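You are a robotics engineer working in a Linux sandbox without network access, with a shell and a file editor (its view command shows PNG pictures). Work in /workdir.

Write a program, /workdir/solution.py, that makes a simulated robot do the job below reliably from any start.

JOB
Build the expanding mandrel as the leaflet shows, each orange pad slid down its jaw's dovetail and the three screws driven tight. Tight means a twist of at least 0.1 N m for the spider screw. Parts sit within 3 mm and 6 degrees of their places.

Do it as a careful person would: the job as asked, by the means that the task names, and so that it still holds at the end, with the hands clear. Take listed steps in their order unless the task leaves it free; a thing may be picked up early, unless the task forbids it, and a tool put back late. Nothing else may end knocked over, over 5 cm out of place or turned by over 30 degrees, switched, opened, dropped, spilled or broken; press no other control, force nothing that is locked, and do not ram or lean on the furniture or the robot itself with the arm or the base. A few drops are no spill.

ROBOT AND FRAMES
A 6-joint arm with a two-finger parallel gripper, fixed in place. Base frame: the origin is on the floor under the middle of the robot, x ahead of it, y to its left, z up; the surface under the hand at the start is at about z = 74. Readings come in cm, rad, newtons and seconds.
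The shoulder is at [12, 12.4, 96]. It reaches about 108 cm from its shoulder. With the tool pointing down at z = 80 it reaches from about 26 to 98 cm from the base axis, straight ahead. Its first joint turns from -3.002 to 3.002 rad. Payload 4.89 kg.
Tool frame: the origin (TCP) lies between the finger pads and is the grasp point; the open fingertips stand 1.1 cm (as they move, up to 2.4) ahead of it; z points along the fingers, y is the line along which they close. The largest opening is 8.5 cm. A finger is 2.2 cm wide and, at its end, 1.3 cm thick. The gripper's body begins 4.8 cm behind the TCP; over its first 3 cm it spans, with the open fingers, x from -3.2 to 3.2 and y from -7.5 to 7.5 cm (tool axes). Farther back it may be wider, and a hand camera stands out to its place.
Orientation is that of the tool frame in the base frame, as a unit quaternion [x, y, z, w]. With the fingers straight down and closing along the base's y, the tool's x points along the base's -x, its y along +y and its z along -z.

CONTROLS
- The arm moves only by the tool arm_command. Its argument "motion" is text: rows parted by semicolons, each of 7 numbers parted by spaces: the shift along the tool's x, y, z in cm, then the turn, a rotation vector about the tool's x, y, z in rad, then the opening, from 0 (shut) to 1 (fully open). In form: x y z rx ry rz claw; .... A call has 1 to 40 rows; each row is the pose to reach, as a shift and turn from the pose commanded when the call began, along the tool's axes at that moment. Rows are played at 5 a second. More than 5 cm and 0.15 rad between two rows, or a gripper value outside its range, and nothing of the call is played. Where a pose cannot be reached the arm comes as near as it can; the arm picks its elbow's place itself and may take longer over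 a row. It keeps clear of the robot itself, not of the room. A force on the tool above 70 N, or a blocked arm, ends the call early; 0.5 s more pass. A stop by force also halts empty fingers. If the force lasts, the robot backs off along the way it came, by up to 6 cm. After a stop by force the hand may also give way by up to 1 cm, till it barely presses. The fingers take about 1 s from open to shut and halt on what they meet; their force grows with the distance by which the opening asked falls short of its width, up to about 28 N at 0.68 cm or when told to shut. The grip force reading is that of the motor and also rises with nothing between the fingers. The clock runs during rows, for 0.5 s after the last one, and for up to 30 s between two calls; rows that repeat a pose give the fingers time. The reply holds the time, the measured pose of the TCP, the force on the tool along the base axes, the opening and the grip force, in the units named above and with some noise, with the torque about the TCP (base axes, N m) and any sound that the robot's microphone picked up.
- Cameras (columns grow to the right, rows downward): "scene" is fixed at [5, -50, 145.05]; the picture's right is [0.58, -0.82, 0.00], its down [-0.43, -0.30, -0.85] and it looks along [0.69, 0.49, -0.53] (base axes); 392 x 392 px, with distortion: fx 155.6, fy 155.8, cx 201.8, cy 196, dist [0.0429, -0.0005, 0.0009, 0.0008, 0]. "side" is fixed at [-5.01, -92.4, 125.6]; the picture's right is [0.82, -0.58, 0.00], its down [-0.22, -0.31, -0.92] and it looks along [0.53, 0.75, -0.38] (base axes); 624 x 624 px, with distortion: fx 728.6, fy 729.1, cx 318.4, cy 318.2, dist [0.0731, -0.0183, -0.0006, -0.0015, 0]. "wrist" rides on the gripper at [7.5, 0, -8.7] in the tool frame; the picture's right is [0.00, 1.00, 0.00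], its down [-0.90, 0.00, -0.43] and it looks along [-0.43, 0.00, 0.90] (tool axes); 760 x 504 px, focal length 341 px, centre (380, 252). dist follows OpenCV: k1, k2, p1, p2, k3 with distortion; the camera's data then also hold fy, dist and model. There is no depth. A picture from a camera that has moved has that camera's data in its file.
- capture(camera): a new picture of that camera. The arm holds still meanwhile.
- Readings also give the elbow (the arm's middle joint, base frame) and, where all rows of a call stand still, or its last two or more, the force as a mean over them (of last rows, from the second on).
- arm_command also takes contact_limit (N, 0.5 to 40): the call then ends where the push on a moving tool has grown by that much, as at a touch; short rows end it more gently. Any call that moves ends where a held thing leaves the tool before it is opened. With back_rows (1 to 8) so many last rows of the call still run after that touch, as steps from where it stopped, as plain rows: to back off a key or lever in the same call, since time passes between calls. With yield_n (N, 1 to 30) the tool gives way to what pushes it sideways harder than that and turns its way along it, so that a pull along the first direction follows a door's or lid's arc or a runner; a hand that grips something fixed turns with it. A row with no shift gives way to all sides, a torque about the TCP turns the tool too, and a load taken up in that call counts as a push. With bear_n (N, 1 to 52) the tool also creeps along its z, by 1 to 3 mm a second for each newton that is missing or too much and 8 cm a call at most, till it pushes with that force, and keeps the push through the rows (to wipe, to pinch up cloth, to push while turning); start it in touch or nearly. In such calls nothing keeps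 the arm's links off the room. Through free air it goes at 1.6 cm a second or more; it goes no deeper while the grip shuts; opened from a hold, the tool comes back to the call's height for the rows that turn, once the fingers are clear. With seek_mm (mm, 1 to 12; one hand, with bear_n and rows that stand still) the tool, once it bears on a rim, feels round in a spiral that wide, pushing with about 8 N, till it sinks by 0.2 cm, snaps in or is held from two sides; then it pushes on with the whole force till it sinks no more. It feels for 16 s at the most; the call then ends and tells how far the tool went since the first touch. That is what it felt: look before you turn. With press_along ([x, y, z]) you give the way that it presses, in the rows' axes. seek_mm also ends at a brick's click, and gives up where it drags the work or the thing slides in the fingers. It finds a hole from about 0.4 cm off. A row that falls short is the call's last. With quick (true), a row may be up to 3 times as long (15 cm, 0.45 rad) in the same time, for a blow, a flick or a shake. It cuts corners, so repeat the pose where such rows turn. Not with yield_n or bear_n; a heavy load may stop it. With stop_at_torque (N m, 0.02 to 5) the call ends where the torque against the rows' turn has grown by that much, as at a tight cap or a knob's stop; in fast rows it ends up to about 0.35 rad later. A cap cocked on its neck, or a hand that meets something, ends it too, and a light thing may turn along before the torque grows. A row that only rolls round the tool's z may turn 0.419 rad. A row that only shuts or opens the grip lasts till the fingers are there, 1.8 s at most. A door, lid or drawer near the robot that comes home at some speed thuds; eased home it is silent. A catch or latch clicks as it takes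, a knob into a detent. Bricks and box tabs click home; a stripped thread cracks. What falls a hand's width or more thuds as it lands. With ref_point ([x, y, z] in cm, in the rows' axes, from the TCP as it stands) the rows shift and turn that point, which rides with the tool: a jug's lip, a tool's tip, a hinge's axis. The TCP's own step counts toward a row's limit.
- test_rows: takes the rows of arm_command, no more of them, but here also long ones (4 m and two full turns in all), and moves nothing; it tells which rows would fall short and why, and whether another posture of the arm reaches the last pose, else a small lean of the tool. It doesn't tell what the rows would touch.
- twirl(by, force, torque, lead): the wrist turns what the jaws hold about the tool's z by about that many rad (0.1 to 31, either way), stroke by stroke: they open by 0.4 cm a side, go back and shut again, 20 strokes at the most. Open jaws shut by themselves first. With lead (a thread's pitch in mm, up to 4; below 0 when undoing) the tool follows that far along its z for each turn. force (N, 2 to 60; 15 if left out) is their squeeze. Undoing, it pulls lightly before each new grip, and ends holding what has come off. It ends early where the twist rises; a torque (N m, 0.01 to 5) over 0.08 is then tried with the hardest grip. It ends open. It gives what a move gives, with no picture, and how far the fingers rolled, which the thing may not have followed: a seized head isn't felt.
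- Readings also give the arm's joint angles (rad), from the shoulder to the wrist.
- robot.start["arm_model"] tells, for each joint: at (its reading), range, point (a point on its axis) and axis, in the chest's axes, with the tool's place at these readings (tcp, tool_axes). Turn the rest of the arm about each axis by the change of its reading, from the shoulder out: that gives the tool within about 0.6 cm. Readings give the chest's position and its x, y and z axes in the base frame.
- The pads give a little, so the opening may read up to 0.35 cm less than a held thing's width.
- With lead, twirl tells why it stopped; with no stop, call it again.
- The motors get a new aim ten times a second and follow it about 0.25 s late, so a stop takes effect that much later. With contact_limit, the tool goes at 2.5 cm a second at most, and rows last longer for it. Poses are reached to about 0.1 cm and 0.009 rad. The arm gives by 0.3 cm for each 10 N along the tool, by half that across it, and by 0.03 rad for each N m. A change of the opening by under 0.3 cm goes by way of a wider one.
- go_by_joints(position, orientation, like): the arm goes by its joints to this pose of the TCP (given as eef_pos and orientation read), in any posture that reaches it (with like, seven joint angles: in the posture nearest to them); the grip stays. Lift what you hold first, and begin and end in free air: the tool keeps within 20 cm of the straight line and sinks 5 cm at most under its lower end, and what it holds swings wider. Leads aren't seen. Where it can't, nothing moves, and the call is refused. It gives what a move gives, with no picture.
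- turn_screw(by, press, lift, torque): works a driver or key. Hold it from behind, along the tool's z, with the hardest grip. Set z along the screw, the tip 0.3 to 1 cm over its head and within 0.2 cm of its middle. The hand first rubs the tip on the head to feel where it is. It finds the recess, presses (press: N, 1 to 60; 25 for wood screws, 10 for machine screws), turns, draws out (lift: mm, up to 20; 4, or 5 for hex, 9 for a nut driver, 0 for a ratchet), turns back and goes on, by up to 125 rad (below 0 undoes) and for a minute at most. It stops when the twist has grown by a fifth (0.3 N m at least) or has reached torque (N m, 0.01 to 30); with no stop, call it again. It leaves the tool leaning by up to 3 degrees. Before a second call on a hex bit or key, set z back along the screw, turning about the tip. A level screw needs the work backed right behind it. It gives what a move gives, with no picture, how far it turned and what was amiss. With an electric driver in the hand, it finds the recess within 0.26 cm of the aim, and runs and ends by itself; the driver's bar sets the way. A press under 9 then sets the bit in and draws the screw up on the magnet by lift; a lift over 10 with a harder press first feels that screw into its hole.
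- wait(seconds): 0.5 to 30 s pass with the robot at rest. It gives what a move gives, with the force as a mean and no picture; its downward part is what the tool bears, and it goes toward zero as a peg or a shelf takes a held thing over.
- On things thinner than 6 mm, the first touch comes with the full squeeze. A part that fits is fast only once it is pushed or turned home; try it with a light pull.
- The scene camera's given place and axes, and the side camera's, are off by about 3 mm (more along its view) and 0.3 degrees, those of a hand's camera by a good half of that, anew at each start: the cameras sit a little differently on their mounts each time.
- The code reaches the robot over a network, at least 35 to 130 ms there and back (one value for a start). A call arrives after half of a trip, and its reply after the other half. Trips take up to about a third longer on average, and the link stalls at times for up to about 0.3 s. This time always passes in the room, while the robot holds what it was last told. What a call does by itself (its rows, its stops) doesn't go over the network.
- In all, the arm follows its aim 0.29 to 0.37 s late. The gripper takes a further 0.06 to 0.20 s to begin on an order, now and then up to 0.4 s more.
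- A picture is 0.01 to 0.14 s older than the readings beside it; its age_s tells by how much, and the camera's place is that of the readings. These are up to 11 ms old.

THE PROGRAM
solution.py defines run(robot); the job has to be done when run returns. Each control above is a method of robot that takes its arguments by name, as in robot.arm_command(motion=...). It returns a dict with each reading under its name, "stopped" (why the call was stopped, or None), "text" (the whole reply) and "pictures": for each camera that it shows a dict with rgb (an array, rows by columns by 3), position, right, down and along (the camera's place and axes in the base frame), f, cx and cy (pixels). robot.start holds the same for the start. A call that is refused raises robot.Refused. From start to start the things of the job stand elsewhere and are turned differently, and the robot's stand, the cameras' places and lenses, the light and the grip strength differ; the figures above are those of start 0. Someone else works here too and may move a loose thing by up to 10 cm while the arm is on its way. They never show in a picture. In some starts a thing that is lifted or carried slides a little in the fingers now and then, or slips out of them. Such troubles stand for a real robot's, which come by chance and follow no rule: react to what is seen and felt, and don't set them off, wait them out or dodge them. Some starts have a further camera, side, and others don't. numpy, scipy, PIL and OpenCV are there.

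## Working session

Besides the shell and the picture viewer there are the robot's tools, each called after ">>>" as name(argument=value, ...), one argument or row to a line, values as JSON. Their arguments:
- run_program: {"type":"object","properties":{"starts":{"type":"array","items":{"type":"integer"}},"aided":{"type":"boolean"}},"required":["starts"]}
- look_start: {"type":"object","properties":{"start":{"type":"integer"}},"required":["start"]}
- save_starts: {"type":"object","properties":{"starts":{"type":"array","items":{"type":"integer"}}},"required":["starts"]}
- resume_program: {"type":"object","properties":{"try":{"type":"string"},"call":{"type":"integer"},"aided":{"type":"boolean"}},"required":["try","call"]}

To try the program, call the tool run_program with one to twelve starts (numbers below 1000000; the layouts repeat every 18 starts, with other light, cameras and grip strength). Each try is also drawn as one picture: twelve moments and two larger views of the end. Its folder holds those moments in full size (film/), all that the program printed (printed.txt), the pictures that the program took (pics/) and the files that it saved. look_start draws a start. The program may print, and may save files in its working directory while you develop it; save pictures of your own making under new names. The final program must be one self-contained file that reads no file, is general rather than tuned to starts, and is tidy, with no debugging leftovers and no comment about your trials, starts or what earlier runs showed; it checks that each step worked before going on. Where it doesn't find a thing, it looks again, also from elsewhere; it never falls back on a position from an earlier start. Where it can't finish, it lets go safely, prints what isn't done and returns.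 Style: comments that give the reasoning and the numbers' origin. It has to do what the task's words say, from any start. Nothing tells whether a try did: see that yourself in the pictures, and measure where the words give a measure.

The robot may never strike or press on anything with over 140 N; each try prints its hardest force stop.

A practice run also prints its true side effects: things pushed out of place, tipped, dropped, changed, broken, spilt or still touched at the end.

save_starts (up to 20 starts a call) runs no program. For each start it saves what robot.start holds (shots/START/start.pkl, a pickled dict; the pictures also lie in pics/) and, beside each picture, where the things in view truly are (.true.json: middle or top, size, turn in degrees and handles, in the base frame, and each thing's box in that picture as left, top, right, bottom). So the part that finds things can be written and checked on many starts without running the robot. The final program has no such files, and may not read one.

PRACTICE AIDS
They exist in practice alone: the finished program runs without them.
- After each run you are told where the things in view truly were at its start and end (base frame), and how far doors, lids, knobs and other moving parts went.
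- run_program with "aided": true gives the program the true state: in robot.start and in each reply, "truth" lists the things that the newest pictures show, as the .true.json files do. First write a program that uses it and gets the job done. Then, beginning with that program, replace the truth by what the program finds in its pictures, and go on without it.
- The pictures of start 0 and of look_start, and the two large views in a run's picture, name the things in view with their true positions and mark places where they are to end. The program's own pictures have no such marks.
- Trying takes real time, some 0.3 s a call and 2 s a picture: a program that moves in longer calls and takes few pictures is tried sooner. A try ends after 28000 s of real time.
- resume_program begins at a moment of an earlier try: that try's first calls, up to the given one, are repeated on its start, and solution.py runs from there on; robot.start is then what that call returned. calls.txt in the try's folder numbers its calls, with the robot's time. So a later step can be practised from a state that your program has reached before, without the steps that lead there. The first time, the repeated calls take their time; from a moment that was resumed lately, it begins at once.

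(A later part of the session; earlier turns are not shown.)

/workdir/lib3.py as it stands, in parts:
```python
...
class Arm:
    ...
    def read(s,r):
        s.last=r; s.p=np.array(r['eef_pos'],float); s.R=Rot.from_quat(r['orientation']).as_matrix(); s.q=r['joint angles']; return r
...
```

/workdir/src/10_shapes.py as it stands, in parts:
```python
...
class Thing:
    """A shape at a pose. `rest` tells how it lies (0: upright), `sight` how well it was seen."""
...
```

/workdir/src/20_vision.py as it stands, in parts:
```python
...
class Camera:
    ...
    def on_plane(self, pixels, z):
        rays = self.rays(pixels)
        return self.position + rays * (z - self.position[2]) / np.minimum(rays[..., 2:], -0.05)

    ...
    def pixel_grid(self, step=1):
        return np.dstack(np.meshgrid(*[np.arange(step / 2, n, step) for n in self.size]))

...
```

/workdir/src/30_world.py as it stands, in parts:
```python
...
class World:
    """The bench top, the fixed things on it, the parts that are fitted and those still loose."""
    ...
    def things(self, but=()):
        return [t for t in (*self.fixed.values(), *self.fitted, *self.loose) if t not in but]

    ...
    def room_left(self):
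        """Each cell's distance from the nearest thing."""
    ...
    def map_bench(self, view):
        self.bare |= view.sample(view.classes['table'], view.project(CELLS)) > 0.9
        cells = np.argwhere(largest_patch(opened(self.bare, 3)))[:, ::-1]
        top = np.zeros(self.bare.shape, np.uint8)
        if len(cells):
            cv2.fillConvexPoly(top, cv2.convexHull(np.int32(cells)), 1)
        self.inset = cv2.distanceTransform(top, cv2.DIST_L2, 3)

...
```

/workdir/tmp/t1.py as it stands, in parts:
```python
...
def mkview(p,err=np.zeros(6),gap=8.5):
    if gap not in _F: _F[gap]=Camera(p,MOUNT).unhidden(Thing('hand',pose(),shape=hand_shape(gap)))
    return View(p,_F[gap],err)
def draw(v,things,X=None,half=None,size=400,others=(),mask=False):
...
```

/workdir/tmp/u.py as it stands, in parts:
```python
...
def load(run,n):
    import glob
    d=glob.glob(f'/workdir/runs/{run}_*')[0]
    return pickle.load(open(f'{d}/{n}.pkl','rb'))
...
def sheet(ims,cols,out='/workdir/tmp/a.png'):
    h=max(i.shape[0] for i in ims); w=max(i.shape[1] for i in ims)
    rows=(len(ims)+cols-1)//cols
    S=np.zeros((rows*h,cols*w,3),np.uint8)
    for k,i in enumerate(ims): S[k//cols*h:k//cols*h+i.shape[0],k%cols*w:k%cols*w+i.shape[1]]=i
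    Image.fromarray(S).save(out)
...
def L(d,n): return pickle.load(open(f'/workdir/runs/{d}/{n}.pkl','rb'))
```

>>> run_program(
  starts=[0],
  aided=true,
)

```text
start 0: the program ran to its end; ended at 2548 s after 1242 calls; force stops 0; side effects: none; picture: runs/020_start0/film.png
truly, at the start (base frame, cm): mandrel jaw middle [62.1, -6.8, 76.1], turned 103.0 degrees; orange rubber pad middle [40.0, 8.4, 75.7], turned 31.0 degrees; mandrel jaw middle [40.7, -27.0, 76.1], turned 172.0 degrees; orange rubber pad middle [55.1, -2.5, 75.7], turned 75.0 degrees; mandrel jaw middle [50.9, -51.8, 76.1], turned -58.0 degrees; orange rubber pad middle [39.7, 26.3, 75.7], turned 118.0 degrees; mandrel jaw middle [38.5, -6.4, 76.1], turned 158.0 degrees; orange rubber pad middle [50.5, 3.5, 75.7], turned -75.0 degrees; mandrel jaw middle [58.8, -41.4, 76.1], turned 122.0 degrees; orange rubber pad middle [46.7, 9.6, 75.7], turned -1.0 degrees; mandrel jaw middle [48.9, -42.9, 76.1], turned 83.0 degrees; orange rubber pad middle [56.7, 10.4, 75.7], turned -132.0 degrees; green return spring middle [46.7, -1.3, 74.9], turned 112.0 degrees; white spreader cone middle [68.8, 1.8, 76.0], turned 140.0 degrees; blue retaining spider middle [53.9, 24.3, 74.9], turned 46.0 degrees; spider screw middle [41.1, 1.1, 74.9], turned -79.0 degrees
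truly, at the end (base frame, cm): mandrel jaw middle [75.9, -21.0, 76.1], turned 120.0 degrees; orange rubber pad middle [40.0, 8.4, 75.7], turned 31.0 degrees; mandrel jaw middle [42.9, -41.8, 76.1], turned 150.0 degrees; orange rubber pad middle [55.1, -2.5, 75.7], turned 75.0 degrees; mandrel jaw middle [68.1, 16.1, 76.1], turned 30.0 degrees; orange rubber pad middle [39.7, 26.3, 75.7], turned 118.0 degrees; mandrel jaw middle [80.1, -36.4, 75.2], turned -28.0 degrees; orange rubber pad middle [50.5, 3.5, 75.7], turned -75.0 degrees; mandrel jaw middle [58.8, -41.4, 76.1], turned 122.0 degrees; orange rubber pad middle [46.7, 9.6, 75.7], turned -1.0 degrees; mandrel jaw middle [76.0, -20.9, 80.3], turned 120.0 degrees; orange rubber pad middle [56.7, 10.4, 75.7], turned -132.0 degrees; green return spring middle [48.8, -15.3, 77.5], turned 85.0 degrees; white spreader cone middle [68.8, 1.8, 76.0], turned 140.0 degrees; blue retaining spider middle [53.9, 24.3, 74.9], turned 46.0 degrees; spider screw middle [41.1, 1.1, 74.9], turned -79.0 degrees
Stopped: a jaw would not go into its place
Not done: 6 jaw(s) not fitted, 6 pad(s) not fitted, 1 cone(s) not fitted, 1 spider(s) not fitted, 3 screw(s) not fitted, 3 screw(s) not tight
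```

```bash
cd /workdir; wc -l runs/020_start0/log.txt; head -110 runs/020_start0/log.txt | cut -c1-230 | grep -v "pic [0-9] "
```

```text
582 runs/020_start0/log.txt
   27  pic 10 [ 36.   -46.15 118.02] [2.15 0.35]
   27  fit add_leaflet <leaflet [102.84  27.9   74.  ] y-0.0 r0 s0> moved [-0.16  0.9   0.  ] 0.0deg sup 0.44
   46  pic 11 [ 46.85 -12.03 105.92] [2.15 0.  ]
   50  pic 12 [ 49.61 -14.5   98.44] [0.58 0.  ]
   60  pic 13 [ 50.67 -17.99 105.89] [-0.99  0.  ]
   64  pic 14 [ 47.8  -15.53  98.4 ] [-2.56  0.  ]
   64  see 8.1s +<cone [68.79  1.79 74.  ] y-0.1 r0 s7> +<jaw [38.37 -6.43 74.  ] y157.3 r0 s9> +<strip [ 64.99 -18.62  74.  ] y90.0 r0 s7> +<jaw [62.11 -6.85 74.  ] y103.7 r0 s8> +<pad [56.68 10.44 74.  ] y-132.0 r0 s6> +<pad [50
   64  see 8.2s +<jaw [ 58.7  -41.63  74.  ] y121.0 r0 s8> +<jaw [ 48.85 -43.19  74.  ] y83.2 r0 s7> +<jaw [ 40.56 -27.18  74.  ] y171.4 r0 s9> +<screw [41.12  0.99 74.  ] y-0.8 r0 s7> +<screw [ 58.59 -28.29  74.  ] y5.9 r0 s8> +<
   64  see 12.6s +<screw [49.95 -3.98 74.  ] y1.2 r0 s6>
   64  see 3.8s +<strip [ 88.76 -36.87  74.  ] y164.0 r0 s5> +<jaw [ 79.9  -31.66  75.18] y89.7 r2 s3> +<pad [39.62 26.61 74.  ] y117.9 r0 s6>
   64  > search_bench . .
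   96   pic 15 [ 80.95 -12.23  97.14] [-2.56  0.  ]
   96   see 3.3s +<screw [69.38  3.86 74.  ] y11.9 r0 s4> +<screw [88.59 -1.4  74.27] y-61.4 r1 s5> -<cone [68.79  1.79 74.  ] y-0.1 r0 s7> -<strip [ 88.76 -36.87  74.  ] y164.0 r0 s5> -<jaw [ 79.9  -31.66  75.18] y89.7 r2 s3>
  107   pic 16 [ 45.2  -54.96  97.21] [-2.56  0.  ]
  107   see 1.5s +<jaw [ 50.85 -51.91  74.  ] y-58.1 r0 s10>
  118   pic 17 [51.86 26.11 97.32] [ 2.67 -0.  ]
  118   see 4.8s
  130   pic 18 [ 76.77 -49.21  97.31] [-3.09  0.  ]
  130   see 6.3s +<jaw [ 95.34 -34.74  75.18] y77.2 r2 s4>
  142   pic 19 [86.59 21.77 97.37] [-2.57 -0.01]
  142   see 8.5s
  156   pic 20 [38.65 43.57 97.19] [-2.57 -0.  ]
  156   see 3.4s +<spider [52.6  25.33 74.  ] y76.1 r0 s7>
  167   pic 21 [ 97.76 -15.47  94.9 ] [-3.09  0.35]
  167   see 4.9s +<screw [105.03  -3.61  74.27] y-94.8 r1 s5> -<jaw [ 95.34 -34.74  75.18] y77.2 r2 s4>
  178   pic 22 [67.87 57.02 95.  ] [-2.56  0.35]
  178   see 7.9s +<strip [54.67 75.17 74.  ] y89.9 r0 s4> +<pad [73.5  84.42 75.  ] y93.1 r2 s5>
  196   pic 23 [ 35.06 -73.47  97.28] [-2.56  0.  ]
  196   see 0.1s
  207   pic 24 [47.32 67.98 97.09] [-2.56  0.  ]
  207   see 7.6s
  219   pic 25 [90.26 43.68 94.91] [-2.56  0.35]
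  219   see 2.1s +<screw [125.37  57.78  74.27] y127.1 r1 s3>
  228   pic 26 [ 85.09 -55.3   94.86] [2.67 0.35]
  228   see 1.1s
  233   pic 27 [ 50.99 -75.53  94.81] [2.15 0.35]
  233   see 7.6s
  253   pic 28 [51.26 85.21 95.05] [-2.56  0.35]
  253   see 8.2s
  264   pic 29 [40.56 70.39 97.42] [-2.57  0.  ]
  264   see 7.1s
  280   pic 30 [ 50.02 -32.14  87.37] [-2.57  0.  ]
  280   see 2.8s
  286   pic 31 [63.99  0.32 87.26] [-2.04 -0.  ]
  286   see 15.1s
  305   pic 32 [ 76.16 -26.61  87.29] [-2.04  0.  ]
  305   see 3.5s -<strip [ 64.99 -18.62  74.  ] y90.0 r0 s7> -<screw [ 58.76 -28.15  74.  ] y6.1 r0 s10>
  313   pic 33 [45.3  17.85 87.39] [-2.04  0.  ]
  313   see 0.9s
  324   pic 34 [ 42.55 -51.97  87.31] [-2.04  0.  ]
  324   see 0.2s +<screw [ 52.68 -47.61  74.27] y-104.1 r1 s6>
  327   pic 35 [ 72.21 -47.87  87.28] [-2.04  0.  ]
  327   see 3.5s +<strip [ 82.29 -37.93  74.  ] y-9.1 r0 s6> -<screw [ 52.68 -47.61  74.27] y-104.1 r1 s6>
  335   pic 36 [84.23 11.87 87.28] [-2.57 -0.  ]
  335   see 5.1s +<strip [82.38 26.42 74.  ] y85.5 r0 s9> -<screw [88.59 -1.4  74.27] y-61.4 r1 s5>
  345   pic 37 [39.15 -1.24 87.42] [-2.57 -0.  ]
  345   see 3.2s
  354   pic 38 [62.63 35.02 87.32] [-2.57 -0.  ]
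  354   see 7.8s +<jaw [87.65 20.05 75.18] y-53.3 r2 s4> +<jaw [78.21 18.24 75.18] y85.2 r2 s5>
  370   pic 39 [ 65.85 -69.59  86.66] [-3.09  0.35]
  370   see 4.4s -<strip [ 82.29 -37.93  74.  ] y-9.1 r0 s6>
  378   pic 40 [ 98.04 -34.29  86.76] [-3.09  0.35]
  378   see 11.2s
  392   pic 41 [102.18  -1.9   86.73] [-3.09  0.35]
  392   see 11.4s
  410   pic 42 [40.93 38.59 87.38] [-3.09  0.  ]
  410   see 4.4s
  430   pic 43 [ 40.42 -69.79  87.25] [-3.09  0.  ]
  430   see 2.9s +<screw [ 54.03 -78.11  74.27] y34.3 r1 s5>
  436   pic 44 [ 37.25 -35.54  87.38] [ 2.15 -0.  ]
  436   see 1.7s
  447   pic 45 [84.72 33.34 87.32] [ 2.67 -0.  ]
  447   see 5.3s -<strip [82.38 26.42 74.  ] y85.5 r0 s9> -<jaw [78.21 18.24 75.18] y85.2 r2 s5>
  457   pic 46 [ 88.55 -15.35  87.36] [ 2.67 -0.  ]
  457   see 5.8s
  470   pic 47 [51.17 61.31 87.39] [ 2.67 -0.  ]
  470   see 6.2s -<strip [54.67 75.17 74.  ] y89.9 r0 s4>
  480   pic 48 [76.45 63.81 86.8 ] [-3.09  0.35]
  480   see 0.1s -<pad [73.5  84.42 75.  ] y93.1 r2 s5>
  493   pic 49 [ 52.25 -85.59  86.74] [2.67 0.35]
  493   see 4.5s
  501   pic 50 [ 83.33 -59.55  84.69] [2.67 0.7 ]
  501   see 7.9s
  516   pic 51 [ 61.66 -12.44  87.51] [ 2.67 -0.  ]
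  516   see 3.9s +<cone [68.77  1.86 74.  ] y-2.0 r0 s11> +<strip [ 64.87 -18.61  74.  ] y90.0 r0 s12> +<screw [ 58.52 -28.39  74.  ] y-5.9 r0 s9> -<screw [69.38  3.86 74.  ] y11.9 r0 s4>
  516  < search_bench = None
  516  > try_part spring
  522    pic 52 [47.21 -1.63 86.68] [2.67 0.  ]
  522    see 1.0s +<screw [48.5  -3.99 74.  ] y-5.0 r0 s12> -<screw [49.95 -3.98 74.  ] y1.2 r0 s6>
  522   < examine <spring [46.63 -1.4  74.  ] y-5.7 r0 s14> = True
  522   plan <spring [46.63 -1.4  74.  ] y-5.7 r0 s14> Plan(spring cost0.0 open3.7 pitch0.0) 0.4s
  529     pic 53 [46.66 -1.39 81.64] [1.57 0.  ]
  529     fit is_in_place <spring [46.59 -1.44 74.  ] y-1.1 r0 s0> moved [-0.04 -0.04  0.  ] 4.6deg sup 0.76
  529    < is_in_place <spring [46.63 -1.4  74.  ] y-5.7 r0 s14> = True
  543   < take Plan(spring cost0.0 open3.7 pitch0.0) = True
  571   < insert [ 48.8  -15.45  77.4 ] = True
  582    pic 54 [ 48.09 -15.93  89.26] [ 0.54 -0.  ]
  582    fit confirm <spring [ 48.67 -15.4   76.6 ] y-33.2 r0 s0> moved [-0.13  0.05  0.  ] 1.9deg sup 0.84
  582   < confirm <spring [ 48.67 -15.4   76.6 ] y-33.2 r0 s0> = True
  582  < try_part = True
  582  > try_part jaw
```

```bash
cd /workdir; sed -n 119,175p runs/020_start0/log.txt | cut -c1-200; tail -1 runs/020_start0/log.txt | cut -c1-200; grep -c capture runs/020_start0/calls.txt; ls -l --time-style=full-iso runs/020_start0/p0{01,10,51,60}.pkl runs/020_start0/p1{00,20}.pkl | awk '{print $7,$9}'; grep "fit confirm" runs/020_start0/log.txt | awk '{print $NF}' | tr '\n' ' '
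```

```text
  634    stop [46.11 -9.77 82.6 ] goal [46.16 -9.78 81.49] [-0.2, -0.5, 0.2] gap 2.37 stopped in row 5: the  
  638    stop [46.07 -9.66 82.59] goal [46.11 -9.67 81.49] [-0.3, 0.4, -1.3] gap 2.37 stopped in row 6: the  
  642    stop [46.2  -9.83 82.6 ] goal [46.21 -9.89 81.49] [-0.1, -0.2, -0.6] gap 2.37 stopped in row 6: the  
  646    stop [46.07 -9.85 82.57] goal [46.07 -9.82 81.49] [0.2, -0.1, -1.0] gap 2.37 stopped in row 6: the  
  651    stop [46.27 -9.75 82.59] goal [46.25 -9.74 81.49] [-0.5, 0.2, 0.1] gap 2.37 stopped in row 6: the  
  655    stop [45.99 -9.55 82.6 ] goal [46.06 -9.56 81.49] [-0.1, 1.0, -0.1] gap 2.37 stopped in row 5: the  
  660    stop [ 46.2  -10.    82.57] goal [ 46.26 -10.    81.49] [-1.1, 0.1, -0.5] gap 2.37 stopped in row 6: the  
  664    stop [45.93 -9.89 82.6 ] goal [45.98 -9.87 81.49] [-0.2, 0.3, 0.1] gap 2.37 stopped in row 6: the  
  669    stop [46.3  -9.66 82.59] goal [46.34 -9.7  81.49] [0.4, -0.7, 0.0] gap 2.37 stopped in row 6: the  
  669   < insert [46.08 -9.62 76.6 ] = False
  669   > set_down
  684    stop [ 76.1  -21.09  79.3 ] goal [ 76.09 -21.15  78.69] [0.4, 0.0, 0.5] gap 2.37 stopped in row 19: the 
  689   < set_down = <jaw [ 76. -21.  74.] y120.0 r0 s0>
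  689  < try_part = False
  689  > try_part jaw
  696    pic 57 [37.34 -5.44 88.55] [-1.05 -0.  ]
  696    see 2.6s +<screw [50.21 -2.91 74.27] y-61.5 r1 s8> +<screw [47.69 -4.76 74.27] y122.3 r1 s6>
  696   < examine <jaw [38.43 -6.43 74.  ] y157.5 r0 s16> = True
  696   plan <jaw [38.43 -6.43 74.  ] y157.5 r0 s16> Plan(jaw cost0.0 open3.7 pitch0.0) 0.0s
  715     pic 58 [38.5  -6.48 82.38] [-0.39  0.  ]
  715     fit is_in_place <jaw [38.44 -6.42 74.  ] y158.2 r0 s0> moved [0.01 0.02 0.  ] 0.7deg sup 0.76
  715    < is_in_place <jaw [38.43 -6.43 74.  ] y157.5 r0 s16> = True
  728   < take Plan(jaw cost0.0 open3.7 pitch0.0) = True
  735    stop [ 42.52 -14.21  86.67] goal [ 42.51 -14.9   86.08] [0.9, 2.7, 0.6] gap 2.56 stopped in row 3: the  
  736    stop [ 42.51 -14.18  86.6 ] goal [ 42.51 -14.9   82.78] [0.1, 1.9, -1.3] gap 2.56 stopped in row 3: the  
  740    stop [ 42.35 -14.18  86.67] goal [ 42.39 -14.89  83.06] [-0.1, 0.7, -0.8] gap 2.56 stopped in row 5: the  
  743    stop [ 42.68 -14.31  86.97] goal [ 42.62 -14.91  86.97] [0.5, 1.4, -0.5] gap 2.56 stopped in row 3: the  
  744    stop [ 42.67 -14.19  86.67] goal [ 42.63 -14.91  83.08] [0.5, 0.8, -1.4] gap 2.56 stopped in row 5: the  
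  748    stop [ 42.5  -14.27  87.01] goal [ 42.5  -15.    83.08] [0.1, 3.2, -2.0] gap 2.56 stopped in row 3: the  
  754    stop [ 42.57 -14.04  86.32] goal [ 42.51 -14.8   83.46] [0.2, 0.7, -1.3] gap 2.56 stopped in row 12: the 
  758    stop [ 42.3  -14.11  86.48] goal [ 42.27 -14.88  82.77] [0.7, 0.6, -0.2] gap 2.56 stopped in row 3: the  
  760    stop [ 42.47 -14.19  86.79] goal [ 42.74 -14.92  86.78] [1.5, 2.7, -1.0] gap 2.56 stopped in row 4: the  
  762    stop [ 42.49 -14.19  86.75] goal [ 42.65 -14.91  82.95] [0.3, 1.0, -1.1] gap 2.56 stopped in row 3: the  
  764    stop [ 42.46 -14.29  87.06] goal [ 42.49 -15.1   87.05] [0.2, 1.1, -0.9] gap 2.56 stopped in row 3: the  
  766    stop [ 42.55 -14.23  86.83] goal [ 42.4  -14.87  83.24] [0.4, 0.2, -0.7] gap 2.56 stopped in row 6: the  
  768    stop [ 42.57 -14.32  87.08] goal [ 42.52 -14.7   87.14] [0.8, 1.9, -0.1] gap 2.56 stopped in row 3: the  
  770    stop [ 42.58 -14.25  86.86] goal [ 42.47 -14.65  83.27] [0.0, 0.1, -1.2] gap 2.56 stopped in row 6: the  
  770   < insert [ 42.39 -14.89  76.6 ] = False
  770   > set_down
  782    stop [ 77.24 -33.63  79.82] goal [ 77.11 -34.    78.68] [0.4, 0.2, 0.0] gap 2.53 stopped in row 4: the  
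  786   < set_down = <jaw [ 77. -34.  74.] y180.0 r0 s0>
  786  < try_part = False
  786  > try_part jaw
  795    pic 59 [ 48.08 -42.37  87.98] [-0.01 -0.  ]
  795    see 2.0s +<screw [ 58.7  -28.19  74.  ] y3.5 r0 s9> +<screw [ 49.38 -27.73  74.27] y158.9 r1 s5> -<screw [ 58.52 -28.39  74.  ] y-5.9 r0 s9>
  795   < examine <jaw [ 48.91 -43.01  74.  ] y82.7 r0 s16> = True
  795   plan <jaw [ 48.91 -43.01  74.  ] y82.7 r0 s16> Plan(jaw cost0.0 open3.7 pitch0.0) 0.1s
  809     pic 60 [ 48.92 -42.75  81.7 ] [-1.7   0.06]
  809     fit is_in_place <jaw [ 48.89 -43.05  74.  ] y82.4 r0 s0> moved [-0.01 -0.04  0.  ] 0.3deg sup 0.75
  809    < is_in_place <jaw [ 48.91 -43.01  74.  ] y82.7 r0 s16> = True
  821   < take Plan(jaw cost0.0 open3.7 pitch0.0) = True
  828    stop [ 49.84 -20.26  92.06] goal [46.12 -9.71 92.  ] [-0.3, 1.3, 0.6] gap 0.0 stopped in row 9: the held thing left the tool; the commanded pose is now the measured one ['heard: thud']
  828  > recover
  830  < recover = None
  830  > try_part jaw
  834    pic 61 [ 39.6  -26.2   88.48] [-1.34 -0.  ]
  834    see 3.1s +<jaw [ 50.66 -34.35  74.  ] y89.9 r0 s10> +<screw [ 47.78 -27.7   74.  ] y9.0 r0 s8>
 2548  end cpu 352 [-0.09  0.06  0.15 -1.24  0.24  1.06] <base [ 48.8  -15.45  74.  ] y85.0 r0 s7> <base lugs [ 48.71 -15.28  74.  ] y175.7 r0 s0> <holder [ 63.89 -36.2   74.  ] y0.4 r0 s5> <holder lu
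101
11:32:05.656417105 runs/020_start0/p001.pkl
11:32:33.027832913 runs/020_start0/p010.pkl
11:42:07.543426421 runs/020_start0/p051.pkl
11:46:41.028084487 runs/020_start0/p060.pkl
12:11:32.089540100 runs/020_start0/p100.pkl
0.84 ls: cannot access 'runs/020_start0/p120.pkl': No such file or directory
```

```bash
cd /workdir
cat >> tmp/t1.py <<'E'
def P(run,n,err=None):
    d=pickle.load(open(glob.glob(f'/workdir/runs/{run}*/p{n:03d}.pkl')[0],'rb')); p=d['picture']; p['rgb']=cv2.imdecode(p['rgb'],1)
    v=mkview(p,d['error'] if err is None else err,round(min(d['gap'],8.5),1)); v.d=d; return v
def Wd(v):
    s=v.d['world']; w=World(); w.fixed={k:Thing(k,p) for k,p in s['fixed']}; w.fitted=[Thing(k,p) for k,p in s['fitted']]
    for k,p,r,si in s['loose']: t=Thing(k,p,r); t.sight=si; w.loose.append(t)
    w.bare=np.unpackbits(s['bare'])[:261*261].reshape(261,261)>0; w.map_bench(v); return w
E
cat > tmp/t9.py <<'E'
exec(open('t1.py').read())
V=[P('020',n) for n in range(1,11)]; w=Wd(P('020',11))
ims=[cv2.resize(draw(v,w.things()),None,fx=.5,fy=.5,interpolation=cv2.INTER_AREA) for v in V]
m=np.dstack([w.bare*255,(w.inset>1)*120,(w.room_left()<1)*255]).astype('u1')[::-1]
ims.append(np.ascontiguousarray(m[5:257,:])); sheet(ims,4)
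E
cd tmp; python3 t9.py
```

```text
(no output)
```

View /workdir/tmp/a.png

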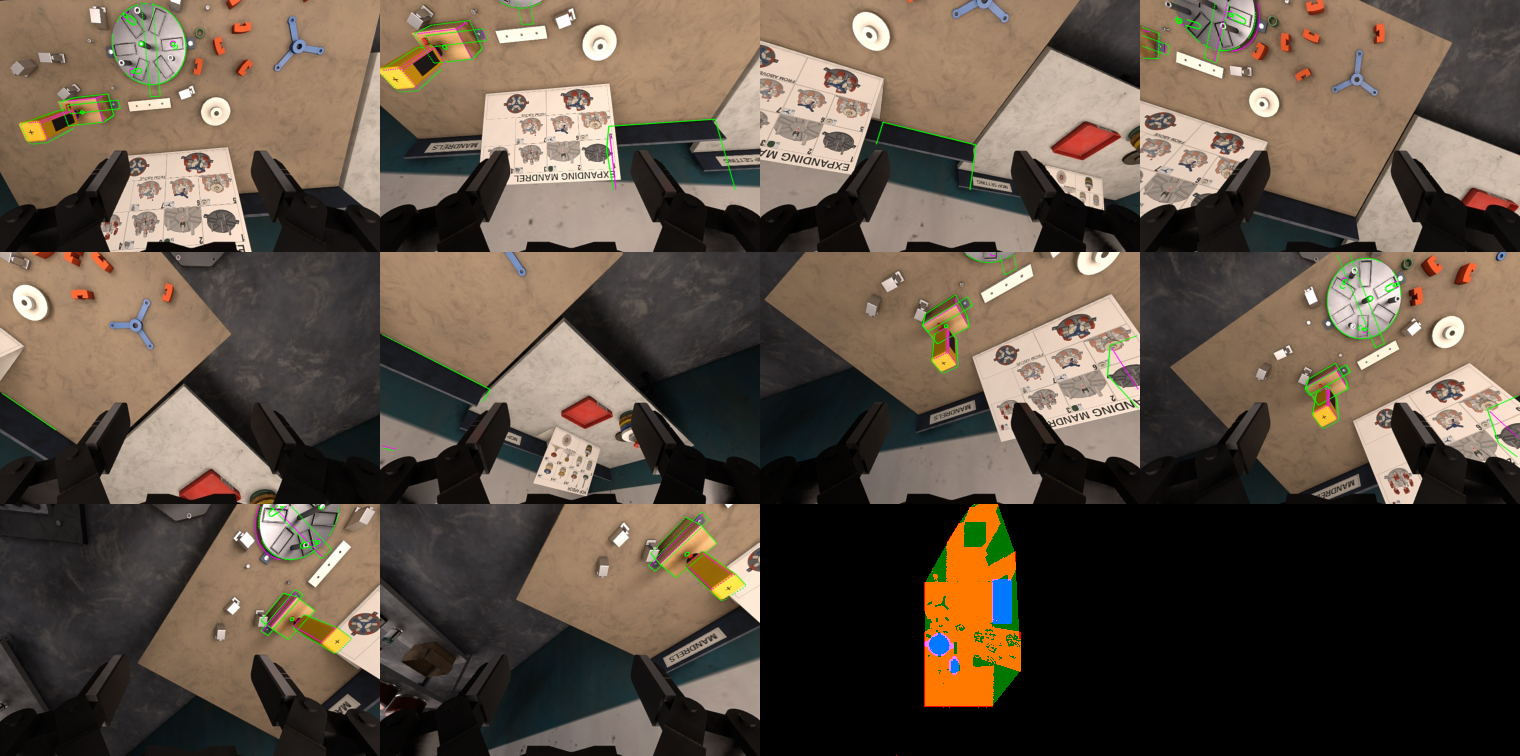

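```bash
cd /workdir/tmp; cat > t10.py <<'E'
exec(open('t1.py').read())
def stat(v,m):
    logs=np.log(cv2.GaussianBlur(v.rgb,(0,0),.6)+4); w=logs[...,0]-logs[...,2]; g=logs[...,1]-(logs[...,0]+logs[...,2])/2
    return np.array([np.median(a[m]) for a in (w,g,logs[...,1])]) if m.sum()>3000 else np.full(3,np.nan)
R=[];W=[]
for n in range(1,101):
    v=P('020',n); X=v.on_plane(v.pixel_grid(),74)
    R.append(stat(v,v.free&(X[...,0]>35)&(X[...,0]<78)&(X[...,1]>-70)&(X[...,1]<45)&(np.hypot(X[...,0]-49,X[...,1]+15)>16)))
    W.append(stat(v,v.free&(X[...,0]>55)&(X[...,0]<95)&(X[...,1]>58)&(X[...,1]<90)))
print(np.nanpercentile(R,[0,10,50,90,100],axis=0).T); print(np.nanpercentile(W,[0,50,100],axis=0).T)
for N in (1,2,4,6,7,9,10,12,13,14,15,17):
    o=[]
    for n in ('high','s0','s2','s5'):
        v=mkview(L(f'005_start{N}',n)['pictures']['wrist']); o.append(stat(v,v.classes['table']))
    print(N,np.array(o).T.round(2).tolist())
E
python3 t10.py
```

```text
[[ 0.214  0.43   0.443  0.458  0.478]
 [-0.006  0.009  0.012  0.015  0.017]
 [ 4.451  4.587  4.76   4.909  5.079]]
[[ 0.177  0.18   0.275]
 [-0.     0.     0.011]
 [ 4.454  5.217  5.293]]
1 [[0.25999999046325684, 0.2800000011920929, 0.27000001072883606, 0.2800000011920929], [0.029999999329447746, 0.029999999329447746, 0.029999999329447746, 0.029999999329447746], [4.860000133514404, 4.579999923706055, 4.739999771118164, 4.579999923706055]]
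2 [[0.3799999952316284, 0.41999998688697815, 0.38999998569488525, 0.4000000059604645], [0.019999999552965164, 0.029999999329447746, 0.029999999329447746, 0.029999999329447746], [4.849999904632568, 4.519999980926514, 4.71999979019165, 4.650000095367432]]
4 [[0.20000000298023224, 0.20999999344348907, 0.20000000298023224, 0.20999999344348907], [-0.009999999776482582, -0.0, -0.009999999776482582, -0.0], [4.840000152587891, 4.639999866485596, 4.800000190734863, 4.630000114440918]]
6 [[0.4300000071525574, 0.4399999976158142, 0.4300000071525574, 0.4399999976158142], [0.029999999329447746, 0.029999999329447746, 0.029999999329447746, 0.029999999329447746], [5.150000095367432, 4.909999847412109, 5.070000171661377, 5.019999980926514]]
7 [[0.36000001430511475, 0.3700000047683716, 0.3700000047683716, 0.3700000047683716], [0.05000000074505806, 0.05000000074505806, 0.05000000074505806, 0.05000000074505806], [4.699999809265137, 4.659999847412109, 4.659999847412109, 4.679999828338623]]
9 [[0.3100000023841858, 0.33000001311302185, 0.3199999928474426, 0.33000001311302185], [0.03999999910593033, 0.03999999910593033, 0.03999999910593033, 0.03999999910593033], [4.75, 4.550000190734863, 4.639999866485596, 4.679999828338623]]
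10 [[0.2800000011920929, 0.28999999165534973, 0.2800000011920929, 0.28999999165534973], [0.03999999910593033, 0.03999999910593033, 0.03999999910593033, 0.03999999910593033], [4.809999942779541, 4.670000076293945, 4.840000152587891, 4.730000019073486]]
12 [[0.1599999964237213, 0.17000000178813934, 0.1599999964237213, 0.18000000715255737], [0.029999999329447746, 0.029999999329447746, 0.029999999329447746, 0.029999999329447746], [4.760000228881836, 4.630000114440918, 4.789999961853027, 4.559999942779541]]
13 [[0.3400000035762787, 0.36000001430511475, 0.3499999940395355, 0.36000001430511475], [0.019999999552965164, 0.029999999329447746, 0.019999999552965164, 0.029999999329447746], [4.789999961853027, 4.539999961853027, 4.699999809265137, 4.519999980926514]]
14 [[0.20999999344348907, 0.23999999463558197, 0.2199999988079071, 0.23000000417232513], [-0.0, -0.0, -0.0, -0.0], [4.840000152587891, 4.510000228881836, 4.599999904632568, 4.559999942779541]]
15 [[0.36000001430511475, 0.3700000047683716, 0.36000001430511475, 0.3700000047683716], [0.03999999910593033, 0.03999999910593033, 0.03999999910593033, 0.03999999910593033], [4.929999828338623, 4.840000152587891, 4.980000019073486, 4.800000190734863]]
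17 [[0.25, 0.2800000011920929, 0.25999999046325684, 0.27000001072883606], [0.019999999552965164, 0.029999999329447746, 0.019999999552965164, 0.029999999329447746], [4.760000228881836, 4.679999828338623, 4.739999771118164, 4.710000038146973]]
```

```bash
cd /workdir; ls -la src; cat build.sh; ls runs | tail -30
```

```text
total 104
drwxr-xr-x 2 agent agent  4096 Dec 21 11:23 .
drwxr-xr-x 8 agent agent  4096 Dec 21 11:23 ..
-rw-r--r-- 1 agent agent  2698 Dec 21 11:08 00_head.py
-rw-r--r-- 1 agent agent 11644 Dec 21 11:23 10_shapes.py
-rw-r--r-- 1 agent agent 16266 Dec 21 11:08 20_vision.py
-rw-r--r-- 1 agent agent 10771 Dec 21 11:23 30_world.py
-rw-r--r-- 1 agent agent  7896 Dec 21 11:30 40_arm.py
-rw-r--r-- 1 agent agent 10711 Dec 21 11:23 50_plan.py
-rw-r--r-- 1 agent agent 22495 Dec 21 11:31 60_job.py
-rw-r--r-- 1 agent agent  4454 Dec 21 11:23 dev.py
#!/bin/sh
cd /workdir; cat src/[0-8]*.py > solution.py; [ "$1" = dev ] && cat src/dev.py >> solution.py; python3 -c "import ast;ast.parse(open('solution.py').read())"; wc -l solution.py
005_start1
005_start10
005_start12
005_start13
005_start14
005_start15
005_start17
005_start2
005_start4
005_start6
005_start7
005_start9
006_start0
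007_start0
008_start0
009_start0
010_start0
011_start0
012_start0
012_start18
012_start36
012_start54
013_start54
014_start54
015_start54
016_start54
017_start54
018_start54
019_start54
020_start0
```

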